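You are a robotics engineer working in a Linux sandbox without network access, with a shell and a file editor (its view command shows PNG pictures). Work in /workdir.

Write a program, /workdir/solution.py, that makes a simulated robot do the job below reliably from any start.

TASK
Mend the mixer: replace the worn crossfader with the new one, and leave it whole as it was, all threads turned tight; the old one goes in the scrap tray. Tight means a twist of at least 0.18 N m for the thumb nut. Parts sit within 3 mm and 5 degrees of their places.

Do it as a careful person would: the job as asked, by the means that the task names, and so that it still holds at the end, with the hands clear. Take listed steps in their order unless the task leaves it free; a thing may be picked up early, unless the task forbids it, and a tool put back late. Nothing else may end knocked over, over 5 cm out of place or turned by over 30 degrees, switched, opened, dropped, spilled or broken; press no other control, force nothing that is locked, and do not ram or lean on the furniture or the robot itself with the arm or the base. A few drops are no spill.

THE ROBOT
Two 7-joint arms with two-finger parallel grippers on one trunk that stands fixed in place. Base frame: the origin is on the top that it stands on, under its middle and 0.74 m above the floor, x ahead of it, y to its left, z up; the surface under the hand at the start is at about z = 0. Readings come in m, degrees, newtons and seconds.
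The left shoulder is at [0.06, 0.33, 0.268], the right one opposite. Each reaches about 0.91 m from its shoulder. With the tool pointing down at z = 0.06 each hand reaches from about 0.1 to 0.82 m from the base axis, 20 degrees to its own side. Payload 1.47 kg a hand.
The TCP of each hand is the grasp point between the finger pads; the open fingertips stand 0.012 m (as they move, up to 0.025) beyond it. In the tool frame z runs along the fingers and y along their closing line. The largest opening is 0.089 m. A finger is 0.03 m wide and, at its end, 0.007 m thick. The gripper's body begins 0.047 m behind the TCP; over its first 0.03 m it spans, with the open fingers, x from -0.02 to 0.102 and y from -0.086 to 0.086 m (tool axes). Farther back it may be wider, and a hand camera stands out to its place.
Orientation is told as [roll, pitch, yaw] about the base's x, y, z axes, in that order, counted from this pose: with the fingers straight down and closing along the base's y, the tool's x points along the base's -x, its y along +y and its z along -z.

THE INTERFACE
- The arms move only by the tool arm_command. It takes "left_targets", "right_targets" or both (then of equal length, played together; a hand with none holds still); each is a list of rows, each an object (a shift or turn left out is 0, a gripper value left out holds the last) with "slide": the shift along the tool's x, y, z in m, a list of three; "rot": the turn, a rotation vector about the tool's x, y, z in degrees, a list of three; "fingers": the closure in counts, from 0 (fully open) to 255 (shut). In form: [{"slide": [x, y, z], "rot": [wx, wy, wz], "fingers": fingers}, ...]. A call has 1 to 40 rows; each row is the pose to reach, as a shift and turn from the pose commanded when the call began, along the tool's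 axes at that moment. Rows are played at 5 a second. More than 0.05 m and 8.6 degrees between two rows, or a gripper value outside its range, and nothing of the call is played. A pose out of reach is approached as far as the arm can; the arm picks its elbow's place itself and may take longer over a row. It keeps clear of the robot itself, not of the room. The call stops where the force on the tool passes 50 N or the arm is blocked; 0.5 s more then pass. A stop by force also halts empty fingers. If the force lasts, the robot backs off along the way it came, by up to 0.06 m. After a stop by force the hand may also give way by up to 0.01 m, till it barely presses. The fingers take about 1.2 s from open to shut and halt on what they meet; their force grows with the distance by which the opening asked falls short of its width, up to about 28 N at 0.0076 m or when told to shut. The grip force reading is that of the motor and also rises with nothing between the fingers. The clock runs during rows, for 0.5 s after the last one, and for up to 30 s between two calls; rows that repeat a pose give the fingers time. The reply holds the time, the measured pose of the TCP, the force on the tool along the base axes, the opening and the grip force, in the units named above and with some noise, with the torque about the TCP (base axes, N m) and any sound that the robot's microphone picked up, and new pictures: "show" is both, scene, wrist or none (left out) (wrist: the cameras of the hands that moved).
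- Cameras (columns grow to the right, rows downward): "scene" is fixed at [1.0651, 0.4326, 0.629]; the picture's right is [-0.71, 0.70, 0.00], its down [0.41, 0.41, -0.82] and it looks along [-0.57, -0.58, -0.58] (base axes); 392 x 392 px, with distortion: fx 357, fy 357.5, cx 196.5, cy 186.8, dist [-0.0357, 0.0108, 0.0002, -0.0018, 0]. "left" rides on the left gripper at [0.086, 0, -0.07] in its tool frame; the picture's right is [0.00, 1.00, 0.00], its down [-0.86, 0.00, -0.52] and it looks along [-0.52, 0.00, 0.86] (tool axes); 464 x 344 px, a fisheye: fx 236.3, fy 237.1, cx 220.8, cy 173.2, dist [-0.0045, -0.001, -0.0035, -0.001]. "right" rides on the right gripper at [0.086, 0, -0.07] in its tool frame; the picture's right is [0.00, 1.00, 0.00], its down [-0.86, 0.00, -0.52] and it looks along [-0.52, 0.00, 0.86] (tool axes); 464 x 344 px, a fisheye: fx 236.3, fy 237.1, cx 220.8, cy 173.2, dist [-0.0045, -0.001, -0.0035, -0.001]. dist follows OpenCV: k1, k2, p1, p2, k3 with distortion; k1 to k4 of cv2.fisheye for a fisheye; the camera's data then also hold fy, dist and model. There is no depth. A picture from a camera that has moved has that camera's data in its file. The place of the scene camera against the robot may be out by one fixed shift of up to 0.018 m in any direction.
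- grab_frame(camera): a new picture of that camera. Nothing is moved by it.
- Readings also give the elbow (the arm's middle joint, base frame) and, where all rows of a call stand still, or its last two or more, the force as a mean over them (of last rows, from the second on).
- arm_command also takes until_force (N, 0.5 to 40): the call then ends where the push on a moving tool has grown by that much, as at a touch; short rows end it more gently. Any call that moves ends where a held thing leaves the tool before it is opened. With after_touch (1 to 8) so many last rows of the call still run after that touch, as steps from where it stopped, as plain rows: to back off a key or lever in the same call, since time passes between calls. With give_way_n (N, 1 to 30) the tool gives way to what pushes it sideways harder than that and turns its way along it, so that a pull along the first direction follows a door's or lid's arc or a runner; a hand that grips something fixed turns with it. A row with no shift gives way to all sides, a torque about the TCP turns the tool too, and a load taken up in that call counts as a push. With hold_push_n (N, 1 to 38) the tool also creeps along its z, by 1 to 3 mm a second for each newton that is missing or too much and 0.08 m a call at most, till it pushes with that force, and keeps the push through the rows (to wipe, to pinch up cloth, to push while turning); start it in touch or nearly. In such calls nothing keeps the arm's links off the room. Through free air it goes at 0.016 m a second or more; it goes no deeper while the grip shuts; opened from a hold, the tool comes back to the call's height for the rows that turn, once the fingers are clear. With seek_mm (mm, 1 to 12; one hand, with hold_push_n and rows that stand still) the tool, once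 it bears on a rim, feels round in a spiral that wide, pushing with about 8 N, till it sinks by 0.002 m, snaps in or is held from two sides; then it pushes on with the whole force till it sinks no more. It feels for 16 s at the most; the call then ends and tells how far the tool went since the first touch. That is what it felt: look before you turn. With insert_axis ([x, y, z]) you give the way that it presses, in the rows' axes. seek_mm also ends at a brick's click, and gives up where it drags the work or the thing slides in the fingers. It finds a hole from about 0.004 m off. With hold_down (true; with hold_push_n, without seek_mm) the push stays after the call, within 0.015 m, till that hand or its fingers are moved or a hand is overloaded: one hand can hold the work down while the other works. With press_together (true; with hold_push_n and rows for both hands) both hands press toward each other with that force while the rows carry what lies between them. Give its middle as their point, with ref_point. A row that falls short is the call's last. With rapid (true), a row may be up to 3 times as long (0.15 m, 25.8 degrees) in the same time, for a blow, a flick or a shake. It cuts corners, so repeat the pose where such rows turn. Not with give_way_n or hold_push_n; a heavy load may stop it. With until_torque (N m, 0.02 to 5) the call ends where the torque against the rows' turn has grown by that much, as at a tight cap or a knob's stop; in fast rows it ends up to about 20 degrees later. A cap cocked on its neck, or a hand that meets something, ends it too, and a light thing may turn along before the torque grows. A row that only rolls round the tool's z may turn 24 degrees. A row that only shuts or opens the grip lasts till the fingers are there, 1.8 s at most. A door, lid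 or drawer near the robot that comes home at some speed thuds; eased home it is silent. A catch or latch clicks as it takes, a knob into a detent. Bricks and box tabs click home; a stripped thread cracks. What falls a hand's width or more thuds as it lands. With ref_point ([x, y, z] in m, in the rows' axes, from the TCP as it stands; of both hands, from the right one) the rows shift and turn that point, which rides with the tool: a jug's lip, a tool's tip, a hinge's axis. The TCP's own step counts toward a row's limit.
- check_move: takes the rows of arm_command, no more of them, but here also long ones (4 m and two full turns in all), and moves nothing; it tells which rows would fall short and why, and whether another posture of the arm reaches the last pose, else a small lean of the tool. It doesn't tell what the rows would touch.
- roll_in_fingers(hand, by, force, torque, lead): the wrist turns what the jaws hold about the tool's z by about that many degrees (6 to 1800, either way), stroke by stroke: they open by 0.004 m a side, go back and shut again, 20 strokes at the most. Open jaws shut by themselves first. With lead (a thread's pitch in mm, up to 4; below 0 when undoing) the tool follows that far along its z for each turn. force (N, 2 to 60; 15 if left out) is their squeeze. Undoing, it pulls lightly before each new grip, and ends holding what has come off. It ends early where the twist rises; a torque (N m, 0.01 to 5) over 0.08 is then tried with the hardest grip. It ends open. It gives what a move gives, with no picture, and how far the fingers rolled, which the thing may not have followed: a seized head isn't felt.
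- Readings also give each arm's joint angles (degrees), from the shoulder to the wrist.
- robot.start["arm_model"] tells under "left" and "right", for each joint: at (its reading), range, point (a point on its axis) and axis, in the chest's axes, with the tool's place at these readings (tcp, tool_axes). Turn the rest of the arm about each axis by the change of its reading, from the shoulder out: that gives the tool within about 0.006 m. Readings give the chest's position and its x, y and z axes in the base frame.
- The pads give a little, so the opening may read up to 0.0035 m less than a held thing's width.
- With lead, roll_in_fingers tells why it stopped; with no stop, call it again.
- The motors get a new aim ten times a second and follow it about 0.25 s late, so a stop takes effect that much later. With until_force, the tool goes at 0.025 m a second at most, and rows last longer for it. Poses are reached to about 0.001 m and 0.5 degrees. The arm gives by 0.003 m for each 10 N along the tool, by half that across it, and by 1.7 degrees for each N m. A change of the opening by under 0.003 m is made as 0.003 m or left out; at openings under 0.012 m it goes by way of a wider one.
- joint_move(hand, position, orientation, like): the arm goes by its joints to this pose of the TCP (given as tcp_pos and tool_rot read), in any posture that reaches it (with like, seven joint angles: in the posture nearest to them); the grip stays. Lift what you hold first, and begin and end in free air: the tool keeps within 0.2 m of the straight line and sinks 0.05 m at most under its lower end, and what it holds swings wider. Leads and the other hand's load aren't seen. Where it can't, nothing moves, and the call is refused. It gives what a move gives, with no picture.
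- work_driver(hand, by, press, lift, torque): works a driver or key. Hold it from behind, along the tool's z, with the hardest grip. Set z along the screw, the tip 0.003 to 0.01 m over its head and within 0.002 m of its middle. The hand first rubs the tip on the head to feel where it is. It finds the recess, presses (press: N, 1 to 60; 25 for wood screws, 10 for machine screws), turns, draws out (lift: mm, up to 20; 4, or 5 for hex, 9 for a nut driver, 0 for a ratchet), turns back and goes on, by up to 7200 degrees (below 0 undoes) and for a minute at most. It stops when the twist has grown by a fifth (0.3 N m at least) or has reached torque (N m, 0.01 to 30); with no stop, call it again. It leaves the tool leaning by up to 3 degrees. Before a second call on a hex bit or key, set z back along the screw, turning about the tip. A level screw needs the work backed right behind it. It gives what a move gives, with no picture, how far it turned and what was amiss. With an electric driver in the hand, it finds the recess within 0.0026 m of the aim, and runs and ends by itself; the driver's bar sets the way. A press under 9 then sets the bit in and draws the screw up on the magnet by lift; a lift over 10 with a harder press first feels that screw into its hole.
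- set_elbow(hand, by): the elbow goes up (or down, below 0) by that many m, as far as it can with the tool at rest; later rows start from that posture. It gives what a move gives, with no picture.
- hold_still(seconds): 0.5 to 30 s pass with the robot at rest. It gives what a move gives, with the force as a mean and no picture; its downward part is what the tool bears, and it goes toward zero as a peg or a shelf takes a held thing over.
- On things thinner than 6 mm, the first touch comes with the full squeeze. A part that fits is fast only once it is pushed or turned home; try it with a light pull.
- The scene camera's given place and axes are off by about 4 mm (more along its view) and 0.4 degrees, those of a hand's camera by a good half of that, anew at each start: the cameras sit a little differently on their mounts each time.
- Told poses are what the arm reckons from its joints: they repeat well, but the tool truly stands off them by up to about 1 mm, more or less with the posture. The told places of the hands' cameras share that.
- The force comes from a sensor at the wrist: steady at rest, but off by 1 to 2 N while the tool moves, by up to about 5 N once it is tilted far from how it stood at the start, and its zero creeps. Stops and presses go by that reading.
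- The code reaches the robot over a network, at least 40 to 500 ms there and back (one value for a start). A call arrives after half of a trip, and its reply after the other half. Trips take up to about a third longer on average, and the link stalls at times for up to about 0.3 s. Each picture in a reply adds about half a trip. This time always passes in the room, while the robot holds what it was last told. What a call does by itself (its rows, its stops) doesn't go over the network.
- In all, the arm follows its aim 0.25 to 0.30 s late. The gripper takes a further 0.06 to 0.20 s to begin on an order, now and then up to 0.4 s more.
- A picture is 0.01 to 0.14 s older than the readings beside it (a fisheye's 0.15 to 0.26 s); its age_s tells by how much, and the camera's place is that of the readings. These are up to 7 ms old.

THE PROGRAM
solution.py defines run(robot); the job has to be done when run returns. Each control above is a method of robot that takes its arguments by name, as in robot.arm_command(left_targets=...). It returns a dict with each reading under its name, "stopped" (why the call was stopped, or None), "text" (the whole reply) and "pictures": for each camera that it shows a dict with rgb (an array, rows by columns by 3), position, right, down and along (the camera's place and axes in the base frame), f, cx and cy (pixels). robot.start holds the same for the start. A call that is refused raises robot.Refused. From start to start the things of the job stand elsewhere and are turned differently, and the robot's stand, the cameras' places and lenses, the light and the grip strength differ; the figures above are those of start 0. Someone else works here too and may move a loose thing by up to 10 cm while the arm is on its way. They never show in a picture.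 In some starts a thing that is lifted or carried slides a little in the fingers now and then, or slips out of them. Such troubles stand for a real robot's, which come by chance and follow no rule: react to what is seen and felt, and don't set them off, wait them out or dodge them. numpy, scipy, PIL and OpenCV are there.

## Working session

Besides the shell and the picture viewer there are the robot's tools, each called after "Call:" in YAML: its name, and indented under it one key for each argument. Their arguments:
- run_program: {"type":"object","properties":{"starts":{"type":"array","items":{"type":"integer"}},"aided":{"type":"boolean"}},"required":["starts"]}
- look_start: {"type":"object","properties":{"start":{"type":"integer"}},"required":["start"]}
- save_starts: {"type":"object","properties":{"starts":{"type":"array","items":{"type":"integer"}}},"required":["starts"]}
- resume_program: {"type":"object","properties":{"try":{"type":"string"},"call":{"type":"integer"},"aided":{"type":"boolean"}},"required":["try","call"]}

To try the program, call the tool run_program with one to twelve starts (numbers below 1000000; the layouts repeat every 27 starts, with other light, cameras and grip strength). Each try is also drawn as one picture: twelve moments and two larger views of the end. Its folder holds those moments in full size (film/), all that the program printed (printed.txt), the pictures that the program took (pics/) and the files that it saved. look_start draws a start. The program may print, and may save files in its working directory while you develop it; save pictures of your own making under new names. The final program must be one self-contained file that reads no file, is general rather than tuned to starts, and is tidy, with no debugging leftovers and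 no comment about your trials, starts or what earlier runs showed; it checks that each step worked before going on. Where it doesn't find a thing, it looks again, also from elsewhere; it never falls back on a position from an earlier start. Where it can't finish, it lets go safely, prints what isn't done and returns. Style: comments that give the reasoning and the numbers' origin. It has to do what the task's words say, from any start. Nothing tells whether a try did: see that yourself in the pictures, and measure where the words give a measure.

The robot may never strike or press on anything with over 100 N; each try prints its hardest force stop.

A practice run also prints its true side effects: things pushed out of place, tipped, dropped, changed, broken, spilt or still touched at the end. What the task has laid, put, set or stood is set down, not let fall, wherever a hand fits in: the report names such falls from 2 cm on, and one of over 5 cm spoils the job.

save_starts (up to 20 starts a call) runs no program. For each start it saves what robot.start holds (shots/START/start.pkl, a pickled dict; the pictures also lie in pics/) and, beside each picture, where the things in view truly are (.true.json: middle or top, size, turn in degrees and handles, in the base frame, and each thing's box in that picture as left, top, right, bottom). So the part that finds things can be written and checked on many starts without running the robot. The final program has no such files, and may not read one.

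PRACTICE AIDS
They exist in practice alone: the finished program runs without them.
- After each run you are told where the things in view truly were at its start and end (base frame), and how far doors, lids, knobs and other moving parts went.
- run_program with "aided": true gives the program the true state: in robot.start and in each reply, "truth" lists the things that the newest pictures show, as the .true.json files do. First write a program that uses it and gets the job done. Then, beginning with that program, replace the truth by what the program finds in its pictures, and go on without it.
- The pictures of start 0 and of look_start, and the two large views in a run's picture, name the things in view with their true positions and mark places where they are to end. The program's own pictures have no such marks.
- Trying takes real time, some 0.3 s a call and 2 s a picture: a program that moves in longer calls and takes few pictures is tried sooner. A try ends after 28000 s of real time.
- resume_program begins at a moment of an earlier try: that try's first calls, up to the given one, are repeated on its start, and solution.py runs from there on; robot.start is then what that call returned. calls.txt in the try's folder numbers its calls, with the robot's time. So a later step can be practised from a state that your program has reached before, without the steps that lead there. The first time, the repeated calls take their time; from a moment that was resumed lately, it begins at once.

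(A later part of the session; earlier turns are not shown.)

```bash
cd /workdir; ls; ls dev runs; cat dev/lib0.py dev/kin0.py dev/lib1.py; cat dev/e7.py
```

```text
dev
pics
runs
shots
solution.py
start0
v
dev:
cal0.npy
e1.py
e2.py
e3.py
e4.py
e5.py
e6.py
e7.py
fit0.py
kin0.py
layouts.py
lib0.py
lib1.py
me.npy
vis0.py

runs:
004_start0
005_start0
006_start0
007_start0
008_start0
009_start0
import numpy as np, pickle, time
from scipy.spatial.transform import Rotation as Rot
R0=np.diag([-1.,1,-1])
def rpy(r,p,y): return Rot.from_euler('xyz',[r,p,y],degrees=True).as_matrix()@R0
def down(y): return rpy(0,0,y)
def Rz(a): return Rot.from_euler('z',a,degrees=True).as_matrix()
def Rx(a): return Rot.from_euler('x',a,degrees=True).as_matrix()
def Ry(a): return Rot.from_euler('y',a,degrees=True).as_matrix()
def cnt(w): return int(np.clip(round(255*(1-w/0.0887)),0,255))
UP=np.array([0,0,1.])
def P(*a):
    print(*a,file=open('log.txt','a'))
class Bot:
    def __init__(s,robot):
        s.r=robot; s.last=robot.start; s.log=[]; s.truth_raw=[]; s.note(robot.start)
        s.cmd={h:(s.pos(h),s.rot(h)) for h in('left','right')}
    def note(s,o):
        s.last={**s.last,**o}
        if o.get('truth'): s.truth_raw=o['truth']
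        return o
    def sync(s,h): s.cmd[h]=(s.pos(h),s.rot(h))
    def pos(s,h): return np.array(s.last[h+'_tcp_pos'])
    def rot(s,h): return rpy(*s.last[h+'_tool_rot'])
    def rows(s,h,p,R,step=0.04,astep=8,fingers=None,turn=None):
        p0,Ra=s.cmd[h]
        d=Ra.T@(np.array(p)-p0)
        if turn is None: turn=0
        w=Rot.from_matrix((Rz(turn)@Ra).T@R).as_rotvec()
        n=max(1,int(np.ceil(np.linalg.norm(d)/step)),int(np.ceil((np.degrees(np.linalg.norm(w))+abs(turn))/astep)))
        rows=[]
        for k in range(1,n+1):
            Rk=Rz(turn*k/n)@Ra@Rot.from_rotvec(w*k/n).as_matrix()
            rows.append({'slide':(d*k/n).tolist(),'rot':Rot.from_matrix(Ra.T@Rk).as_rotvec(degrees=True).tolist()})
        if fingers is not None:
            for r in rows: r['fingers']=int(fingers)
        return rows
    def move(s,h,p,R=None,step=0.04,astep=8,fingers=None,turn=None,extra=0,**kw):
        if R is None: R=s.cmd[h][1]
        p=np.array(p,float)
        rows=s.rows(h,p,R,step,astep,fingers,turn); rows+= [rows[-1]]*extra
        o=s.note(s.r.arm_command(**{h+'_targets':rows},**kw))
        if o['stopped'] or 'hold_push_n' in kw or 'give_way_n' in kw: s.sync(h)
        else: s.cmd[h]=(p,R)
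        s.say(h,'move',o,np.round((s.pos(h)-p)*1000,1),np.round(Rot.from_matrix(s.rot(h)@R.T).as_rotvec(degrees=True),1))
        return o
    def rel(s,h,d,**kw): return s.move(h,s.cmd[h][0]+np.array(d),**kw)
    def grip(s,h,c,n=1,**kw):
        o=s.note(s.r.arm_command(**{h+'_targets':[{'fingers':int(c)}]*n},**kw)); s.say(h,'grip %d'%c,o); return o
    def say(s,h,w,o,*a):
        known=('stopped','text','time','truth','pictures','taken','arm_model')
        ex=[ (k,v) for k,v in o.items() if k not in known and not k.startswith(('left','right','chest','stopped'))]
        st=(o['stopped'] or '').split(';')[0].replace('the force on the tool changed by as much as was asked','TOUCH')
        f=lambda v,k=1,n=1:'('+' '.join(f'{x*k:.{n}f}' for x in v)+')'
        P(f"{o['time']:.0f}",h[0],w,f(o[h+'_tcp_pos'],1000),'F'+f(o[h+'_wrist_force']),'T'+f(o[h+'_ft_torque'],1,2),'w%.1f'%(o[h+'_gripper_width']*1000),'j7 %.0f'%o[h+'_joint angles'][6],*[f(x) for x in a],st,ex or '')
    def snap(s,cam,tag=''):
        o=s.r.grab_frame(camera=cam)
        s.log.append({'tag':tag,'cam':cam,'pic':o['pictures'][cam],'read':{k:v for k,v in s.last.items() if k not in('pictures','arm_model')},'truth':o.get('truth')})
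        pickle.dump(s.log,open('log.pkl','wb'))
        from PIL import Image
        Image.fromarray(o['pictures'][cam]['rgb']).save(f'{tag}.png')
        if o.get('truth'): s.truth_raw=o['truth']
        return o
    def things(s,name):
        return [x for x in s.truth_raw if x['name']==name]
    def tell(s,*names):
        for x in s.truth_raw:
            if any(n in x['name'] for n in names): P('   TRUE',x['name'],x.get('centre'),x['yaw'],x.get('tilt'),x.get('foot_top_z'))
import numpy as np
from scipy.spatial.transform import Rotation as Rot
UP=np.array([0,0,1.])
SH={'left':np.array([.06,.33,.268]),'right':np.array([.06,-.33,.268])}
def unit(v): return v/np.linalg.norm(v)
def posture(h,p,R):
    S=SH[h]; z=R[:,2]; F=p-.247*z; u=S-F
    for _ in range(6):
        u=unit(u-z*(u@z)); W=F+.076*u; d=np.linalg.norm(W-S); e=(W-S)/d
        n=unit(UP-e*e[2]); a=np.clip((.2977**2+d*d-.3512**2)/(2*d),-.2977,.2977); E=S+a*e+n*np.sqrt(.2977**2-a*a)
        g=unit(E-W); n=unit(n-g*(n@g)); ax=g*.975+n*.2207
        u=ax
    u=unit(u-z*(u@z))
    spin=np.degrees(np.arctan2(np.cross(-u,R[:,0])@-z,-u@R[:,0]))
    return d,E,W,spin,np.degrees(np.arccos(-ax@z))
def frame(z,x):
    z=unit(np.array(z,float)); x=unit(np.array(x,float)-z*(z@x)); return np.c_[x,np.cross(z,x),z]
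def go(b,h,p,R,step=.04,fingers=None,**kw):
    p=np.array(p,float); p0,Ra=b.cmd[h]
    ax=np.cross(Ra[:,2],R[:,2]); s=np.linalg.norm(ax); sw=ax/s*np.arctan2(s,Ra[:,2]@R[:,2]) if s>1e-9 else np.zeros(3)
    Q=(Rot.from_rotvec(sw).as_matrix()@Ra).T@R; tw=np.degrees(np.arctan2(Q[1,0],Q[0,0]))
    j7=b.last[h+'_joint angles'][6]*(1 if h=='left' else -1)
    want=-(posture(h,p,R)[3]-j7); tw+=360*np.round((want-tw)/360)
    n=max(1,int(np.ceil(np.linalg.norm(p-p0)/step)),int(np.ceil(np.hypot(tw,np.degrees(np.linalg.norm(sw)))/8.2)))
    poses=[(p0+(p-p0)*k/n,Rot.from_rotvec(sw*k/n).as_matrix()@Ra@Rz(tw*k/n)) for k in range(1,n+1)]
    while poses:
        part,poses=poses[:40],poses[40:]; p0,Ra=b.cmd[h]
        rows=[{'slide':(Ra.T@(q-p0)).tolist(),'rot':Rot.from_matrix(Ra.T@S).as_rotvec(degrees=True).tolist(),**({} if fingers is None else {'fingers':fingers})} for q,S in part]
        o=b.note(b.r.arm_command(**{h+'_targets':rows},**kw))
        if o['stopped']: b.sync(h); break
        b.cmd[h]=part[-1]
    b.say(h,'go',o,(b.pos(h)-p)*1000,Rot.from_matrix(b.rot(h)@R.T).as_rotvec(degrees=True))
    return o
def fine(b,h,p,R,n=2,tol=.0003):
    for _ in range(n):
        e=p-b.pos(h); w=Rot.from_matrix(R@b.rot(h).T).as_rotvec()
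        if np.linalg.norm(e)<tol and np.linalg.norm(w)<.004: break
        q,S=b.cmd[h]; b.move(h,q+e,Rot.from_rotvec(w).as_matrix()@S)
        P('    fine',np.round((b.pos(h)-p)*1000,1))
def push(b,h,n,rows=5,**kw):
    o=b.note(b.r.arm_command(**{h+'_targets':[{}]*rows},hold_push_n=n,**kw)); b.sync(h); b.say(h,'push %g %s'%(n,kw),o); return o
def spin(b,h,deg,dz=0,per=23.9,**kw):
    n=int(np.ceil(abs(deg)/per))
    p,R=b.cmd[h]
    rows=[{'slide':(R.T@UP*dz*k/n).tolist(),'rot':[0,0,-deg*k/n]} for k in range(1,n+1)]
    o=b.note(b.r.arm_command(**{h+'_targets':rows},**kw))
    if o['stopped'] or 'hold_push_n' in kw: b.sync(h)
    else: b.cmd[h]=(p+UP*dz,Rz(deg)@R)
    b.say(h,'spin %d'%deg,o)
    return o
def run(robot):
    b=Bot(robot); h='left'
    psi=145.16; C=np.array([0.5957,0.0947,0]); M=lambda x,y,z: C+Rz(psi)@[x,y,z]
    b.grip(h,cnt(.034)); go(b,h,b.pos(h)+UP*.1,down(psi))
    R=down(234.6); Q=np.array([.4101,.4302,.0366])
    go(b,h,Q+UP*.1,R); go(b,h,Q+UP*.01,R); fine(b,h,Q+UP*.01,R); b.rel(h,[0,0,-.01]); b.grip(h,255)
    go(b,h,Q+UP*.12,R,step=.02)
    R=down(234.6+.25); p=M(0,-.0387,.108)
    go(b,h,p+UP*.045,R,step=.025); go(b,h,p+UP*.018,R); fine(b,h,p+UP*.018,R); b.snap(h,'pl0'); b.tell('plate','mixer')
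    go(b,h,p-UP*.004,R,step=.002,until_force=5); b.snap(h,'pl1'); b.tell('plate')
    push(b,h,10,seek_mm=3); b.snap(h,'pl2'); b.tell('plate')
    b.grip(h,cnt(.03)); go(b,h,p+UP*.05,R); b.snap(h,'pl3'); b.tell('plate')
    for nut,(Q,x,off) in enumerate([(np.array([.6597,.420,.0303]),.076,0),(np.array([.5999,.4197,.0295]),-.076,.002)]):
        R=down(234)
        go(b,h,Q+UP*.12,R,fingers=cnt(.04)); go(b,h,Q+UP*.01,R); fine(b,h,Q+UP*.01,R); b.rel(h,[0,0,-.0105]); b.grip(h,255); dz=b.pos(h)[2]
        go(b,h,Q+UP*.12,R)
        p=M(x+off,-.092,.075+dz); R=down(psi+90+60)
        go(b,h,p+UP*.04,R); go(b,h,p+UP*.012,R); fine(b,h,p+UP*.012,R); b.snap(h,f'n{nut}0'); b.tell('nut')
        go(b,h,p,R,step=.002,until_force=3); b.snap(h,f'n{nut}1'); b.tell('nut')
        push(b,h,5,seek_mm=4); b.snap(h,f'n{nut}2'); b.tell('nut')
        for k in range(8):
            z=b.pos(h)[2]
            o=spin(b,h,-270,hold_push_n=3,until_torque=.12) if nut else spin(b,h,-270,-.0006,until_torque=.12)
            if k in(0,1,4): b.snap(h,f'n{nut}s{k}'); b.tell('nut')
            if o['stopped']: break
            b.grip(h,cnt(.036)); spin(b,h,270); b.grip(h,255)
        else:
            o=spin(b,h,-200,per=8,until_torque=.1)
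        for k in range(10 if nut else 5): spin(b,h,-5)
        b.snap(h,f'n{nut}e'); b.tell('nut','mixer')
        b.grip(h,cnt(.04)); b.rel(h,[0,0,.04])
    for k,(Q,x,y,off) in enumerate([([.6602,.3605,.0284],0,-.09,(0,0)),([.6098,.3598,.0276],-.046,-.026,(0.0,.002)),([.5596,.3598,.0278],.046,-.026,(0.002,0))]):
        R=down(234); Q=np.array(Q)
        go(b,h,Q+UP*.12,R,fingers=cnt(.036)); go(b,h,Q+UP*.01,R); fine(b,h,Q+UP*.01,R); b.rel(h,[0,0,-.01]); b.grip(h,255); dz=b.pos(h)[2]
        go(b,h,Q+UP*.12,R)
        p=M(x+off[0],y+off[1],.078+dz); R=down(psi+90)
        go(b,h,p+UP*.04,R); go(b,h,p+UP*.014,R); fine(b,h,p+UP*.014,R); b.snap(h,f'c{k}0'); b.tell('cap')
        go(b,h,p-UP*.003,R,step=.002,until_force=3); b.snap(h,f'c{k}1'); b.tell('cap')
        push(b,h,30,seek_mm=4); b.snap(h,f'c{k}2'); b.tell('cap')
        b.grip(h,cnt(.036)); b.rel(h,[0,0,.04])
```

```bash
cd /workdir; cat dev/vis0.py dev/fit0.py dev/layouts.py; cat v/m.py
```

```text
import numpy as np, cv2, pickle
from scipy.spatial.transform import Rotation as Rot
def Rz(a): return Rot.from_euler('z',a,degrees=True).as_matrix()
def axes(p): 
    A=np.array([p['right'],p['down'],p['along']],float); U,_,V=np.linalg.svd(A); return U@V
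def project(p,X):
    q=(np.asarray(X,float)-p['position'])@axes(p).T
    d=p['dist']
    if p['model']=='fisheye':
        r=np.hypot(q[...,0],q[...,1])+1e-12; t=np.arctan2(r,q[...,2]); t2=t*t
        s=t*(1+t2*(d[0]+t2*(d[1]+t2*(d[2]+t2*d[3]))))/r
        x,y=q[...,0]*s,q[...,1]*s
    else:
        a,b=q[...,0]/q[...,2],q[...,1]/q[...,2]; r2=a*a+b*b; k=1+r2*(d[0]+r2*(d[1]+r2*d[4]))
        x=a*k+2*d[2]*a*b+d[3]*(r2+2*a*a); y=b*k+d[2]*(r2+2*b*b)+2*d[3]*a*b
    return np.stack([x*p['f']+p['cx'],y*p['fy']+p['cy']],-1)
def ray(p,uv):
    K=np.array([[p['f'],0,p['cx']],[0,p['fy'],p['cy']],[0,0,1]]); uv=np.asarray(uv,float).reshape(-1,1,2)
    n=(cv2.fisheye.undistortPoints(uv,K,np.array(p['dist'])) if p['model']=='fisheye' else cv2.undistortPoints(uv,K,np.array(p['dist']))).reshape(-1,2)
    d=np.c_[n,np.ones(len(n))]@axes(p); return d/np.linalg.norm(d,axis=1)[:,None]
def ortho(p,C,psi,z,xr,yr,res,grid=0.01,gain=1.0):
    xs=np.arange(xr[0],xr[1],res); ys=np.arange(yr[1],yr[0],-res)
    X,Y=np.meshgrid(xs,ys); W=np.stack([X,Y,np.full_like(X,z)],-1)@Rz(psi).T+[C[0],C[1],0]
    uv=project(p,W).astype(np.float32)
    im=cv2.remap(p['rgb'],uv[...,0],uv[...,1],cv2.INTER_CUBIC)
    im=(255*(im/255.)**(1/gain)).astype(np.uint8)
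    if grid:
        for gx in np.arange(np.ceil(xr[0]/grid),xr[1]/grid):
            for gy in np.arange(np.ceil(yr[0]/grid),yr[1]/grid):
                u,v=int(round((gx*grid-xr[0])/res)),int(round((yr[1]-gy*grid)/res))
                cv2.circle(im,(u,v),2 if gx%5==0 and gy%5==0 else 1,(0,255,255) if gx%5==0 and gy%5==0 else (255,0,255),-1)
    return im
def logs(run): return {e['tag']:e for e in pickle.load(open(f'/workdir/runs/{run}/log.pkl','rb'))}
def save(ims,out,cols=2):
    h=max(i.shape[0] for i in ims); w=max(i.shape[1] for i in ims)
    W=np.zeros((h*((len(ims)+cols-1)//cols),w*cols,3),np.uint8)
    for k,i in enumerate(ims):
        if i.ndim==2: i=np.dstack([i]*3)
        W[(k//cols)*h:(k//cols)*h+i.shape[0],(k%cols)*w:(k%cols)*w+i.shape[1]]=i
    cv2.imwrite(out,W[...,::-1])
from vis0 import *
from scipy.optimize import least_squares
def corrected(p,c):
    A=axes(p); q=dict(p); q['position']=np.array(p['position'])+A.T@c[:3]
    A=Rot.from_rotvec(c[3:6]).as_matrix().T@A; q['right'],q['down'],q['along']=A; return q
def poly(pts,z,sign,step=.004,skip=(),trim=.0015):
    out=[]
    pts=np.array(pts,float)
    for i,(a,b) in enumerate(zip(pts,np.roll(pts,-1,0))):
        if i in skip: continue
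        L=np.linalg.norm(b-a); t=(b-a)/L; n=max(1,int((L-2*trim)/step))
        for k in range(n):
            p=a+t*(trim+(L-2*trim)*(k+.5)/n); out.append([*p,z,t[1],-t[0],0,sign])
    return np.array(out)
def rect(cx,cy,sx,sy,z,sign,**k): return poly([(cx-sx/2,cy-sy/2),(cx+sx/2,cy-sy/2),(cx+sx/2,cy+sy/2),(cx-sx/2,cy+sy/2)],z,sign,**k)
def circ(cx,cy,r,z,sign,n=12):
    a=np.arange(n)*2*np.pi/n; return np.c_[cx+r*np.cos(a),cy+r*np.sin(a),np.full(n,z),np.cos(a),np.sin(a),np.zeros(n),np.full(n,sign)]
def world(E,m): return E[:,:3]@Rz(m[2]).T+[m[0],m[1],0], E[:,3:6]@Rz(m[2]).T
def search(p,g,X,N,sign,r):
    T=np.cross([0,0,1.],N); uv=project(p,X); t=project(p,X+T*1e-4)-uv; t/=np.linalg.norm(t,axis=1)[:,None]
    n=np.c_[t[:,1],-t[:,0]]; n*=np.sign(np.sum(n*(project(p,X+N*1e-4)-uv),1))[:,None]
    o=np.arange(-r-1.5,r+1.6,.5); prof=0
    for k in(-1,0,1):
        q=(uv[:,None]+o[None,:,None]*n[:,None]+k*t[:,None]).astype(np.float32); prof=prof+cv2.remap(g,q[...,0],q[...,1],cv2.INTER_LINEAR,borderMode=cv2.BORDER_REPLICATE)/3
    d=(prof[:,:-4]-prof[:,4:])*sign[:,None]; o=o[2:-2]; m=(prof[:,:-4]+prof[:,4:])/2+20
    k=np.argmax(d[:,1:-1]*np.exp(-.5*(o[1:-1]/r)**2),1)+1; i=np.arange(len(k))
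    a,b,c=d[i,k-1],d[i,k],d[i,k+1]; off=o[k]+.5*np.clip(.5*(a-c)/np.minimum(a-2*b+c,-1e-6),-1,1)
    ok=(b>=a)&(b>=c)&(b/m[i,k]>.15)&(uv[:,0]>8)&(uv[:,0]<455)&(uv[:,1]>8)&(uv[:,1]<300)
    return uv+n*off[:,None],n,ok
def gray(p): return cv2.GaussianBlur(p['rgb'].astype(np.float32).mean(2),(0,0),.6)
def draw(p,X,sc=3,ok=None):
    im=cv2.resize((255*(p['rgb']/255.)**.7).astype(np.uint8),None,fx=sc,fy=sc,interpolation=cv2.INTER_CUBIC)
    for k,(u,v) in enumerate(project(p,X)): cv2.circle(im,(int((u+.5)*sc*16-8),int((v+.5)*sc*16-8)),20,(255,0,255) if ok is None or ok[k] else (0,255,255),-1,cv2.LINE_AA,4)
    return im
import json,pickle,glob,numpy as np
def layout(i):
    T={}
    for j in range(i%27,110,27):
      for f in glob.glob(f'/workdir/shots/{j}/pics/*.true.json'):
        for t in json.load(open(f))['things']:
            T.setdefault(t['name'],t)
    return T
if __name__=='__main__':
  S={'L':np.array([.06,.33]),'R':np.array([.06,-.33])}
  for i in range(27):
    T=layout(i); m=T['scratch mixer']
    a=np.radians(m['yaw']); R=np.array([[np.cos(a),-np.sin(a)],[np.sin(a),np.cos(a)]])
    out=[]
    for n,l in dict(nutA=(-.076,-.092),nutB=(.076,-.092),xf=(0,-.09),cA=(-.046,-.026),cB=(.046,-.026),hdl=(0,-.04)).items():
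        p=R@l+m['centre'][:2]
        out.append(f"{n} "+'/'.join('%3d'%(np.linalg.norm(p-s)*1000) for s in S.values()))
    for n in ['new crossfader','packing block','scrap tray']:
        if n in T: out.append(n[:4]+' '+'/'.join('%3d'%(np.linalg.norm(np.array(T[n]['centre'][:2])-s)*1000) for s in S.values()))
    print('%2d'%i,'%4d'%m['yaw'],' | '.join(out))
import sys
from PIL import Image
# usage: m.py out cols scale files...
out,cols,sc=sys.argv[1],int(sys.argv[2]),float(sys.argv[3])
ims=[Image.open(f).convert('RGB') for f in sys.argv[4:]]
w=int(max(i.width for i in ims)*sc); h=int(max(i.height for i in ims)*sc)
W=Image.new('RGB',(w*cols,h*((len(ims)+cols-1)//cols)))
for k,i in enumerate(ims): W.paste(i.resize((int(i.width*sc),int(i.height*sc)),Image.LANCZOS),((k%cols)*w,(k//cols)*h))
W.save(out)
```

Call:
resume_program:
  try: "009_start0"
  call: 325
  aided: true

```text
start 0: the program ran to its end; ended at 991 s after 198 calls; force stops 0; side effects: none; picture: runs/010_start0/film.png
truly, at the start (base frame, m): scratch mixer middle [0.598, 0.094, 0.045], turned 144.0 degrees; fader plate middle [0.634, 0.144, 0.085], turned 144.0 degrees; new crossfader middle [0.584, -0.149, 0.009], turned -137.0 degrees; thumb nut middle [0.713, 0.124, 0.082], turned 144.0 degrees; thumb nut middle [0.59, 0.213, 0.082], turned 144.0 degrees; channel fader cap middle [0.65, 0.088, 0.086], turned 144.0 degrees; channel fader cap middle [0.576, 0.142, 0.086], turned 144.0 degrees; crossfader cap middle [0.651, 0.167, 0.086], turned 144.0 degrees; scrap top [0.55, -0.31, 0.004], turned 90.0 degrees; leaflet middle [0.294, -0.051, 0.133], turned 83.0 degrees; scrap tray middle [0.55, -0.31, 0.015], turned 90.0 degrees
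truly, at the end (base frame, m): scratch mixer middle [0.596, 0.096, 0.045], turned 145.0 degrees; fader plate middle [0.631, 0.146, 0.085], turned 145.0 degrees; new crossfader middle [0.648, 0.17, 0.063], turned 145.0 degrees; thumb nut middle [0.598, 0.418, 0.008], turned -21.0 degrees; thumb nut middle [0.586, 0.215, 0.082], turned 17.0 degrees; channel fader cap middle [0.649, 0.09, 0.087], turned 145.0 degrees; channel fader cap middle [0.574, 0.143, 0.086], turned 146.0 degrees; crossfader cap middle [0.648, 0.17, 0.086], turned 145.0 degrees; worn crossfader middle [0.549, 0.521, 0.024], turned 145.0 degrees; scrap top [0.55, -0.31, 0.004], turned 90.0 degrees; scrap tray middle [0.55, -0.31, 0.015], turned 90.0 degrees; packing block middle [0.7, -0.29, 0.007], turned 90.0 degrees; leaflet middle [0.294, -0.051, 0.133], turned 83.0 degrees
```

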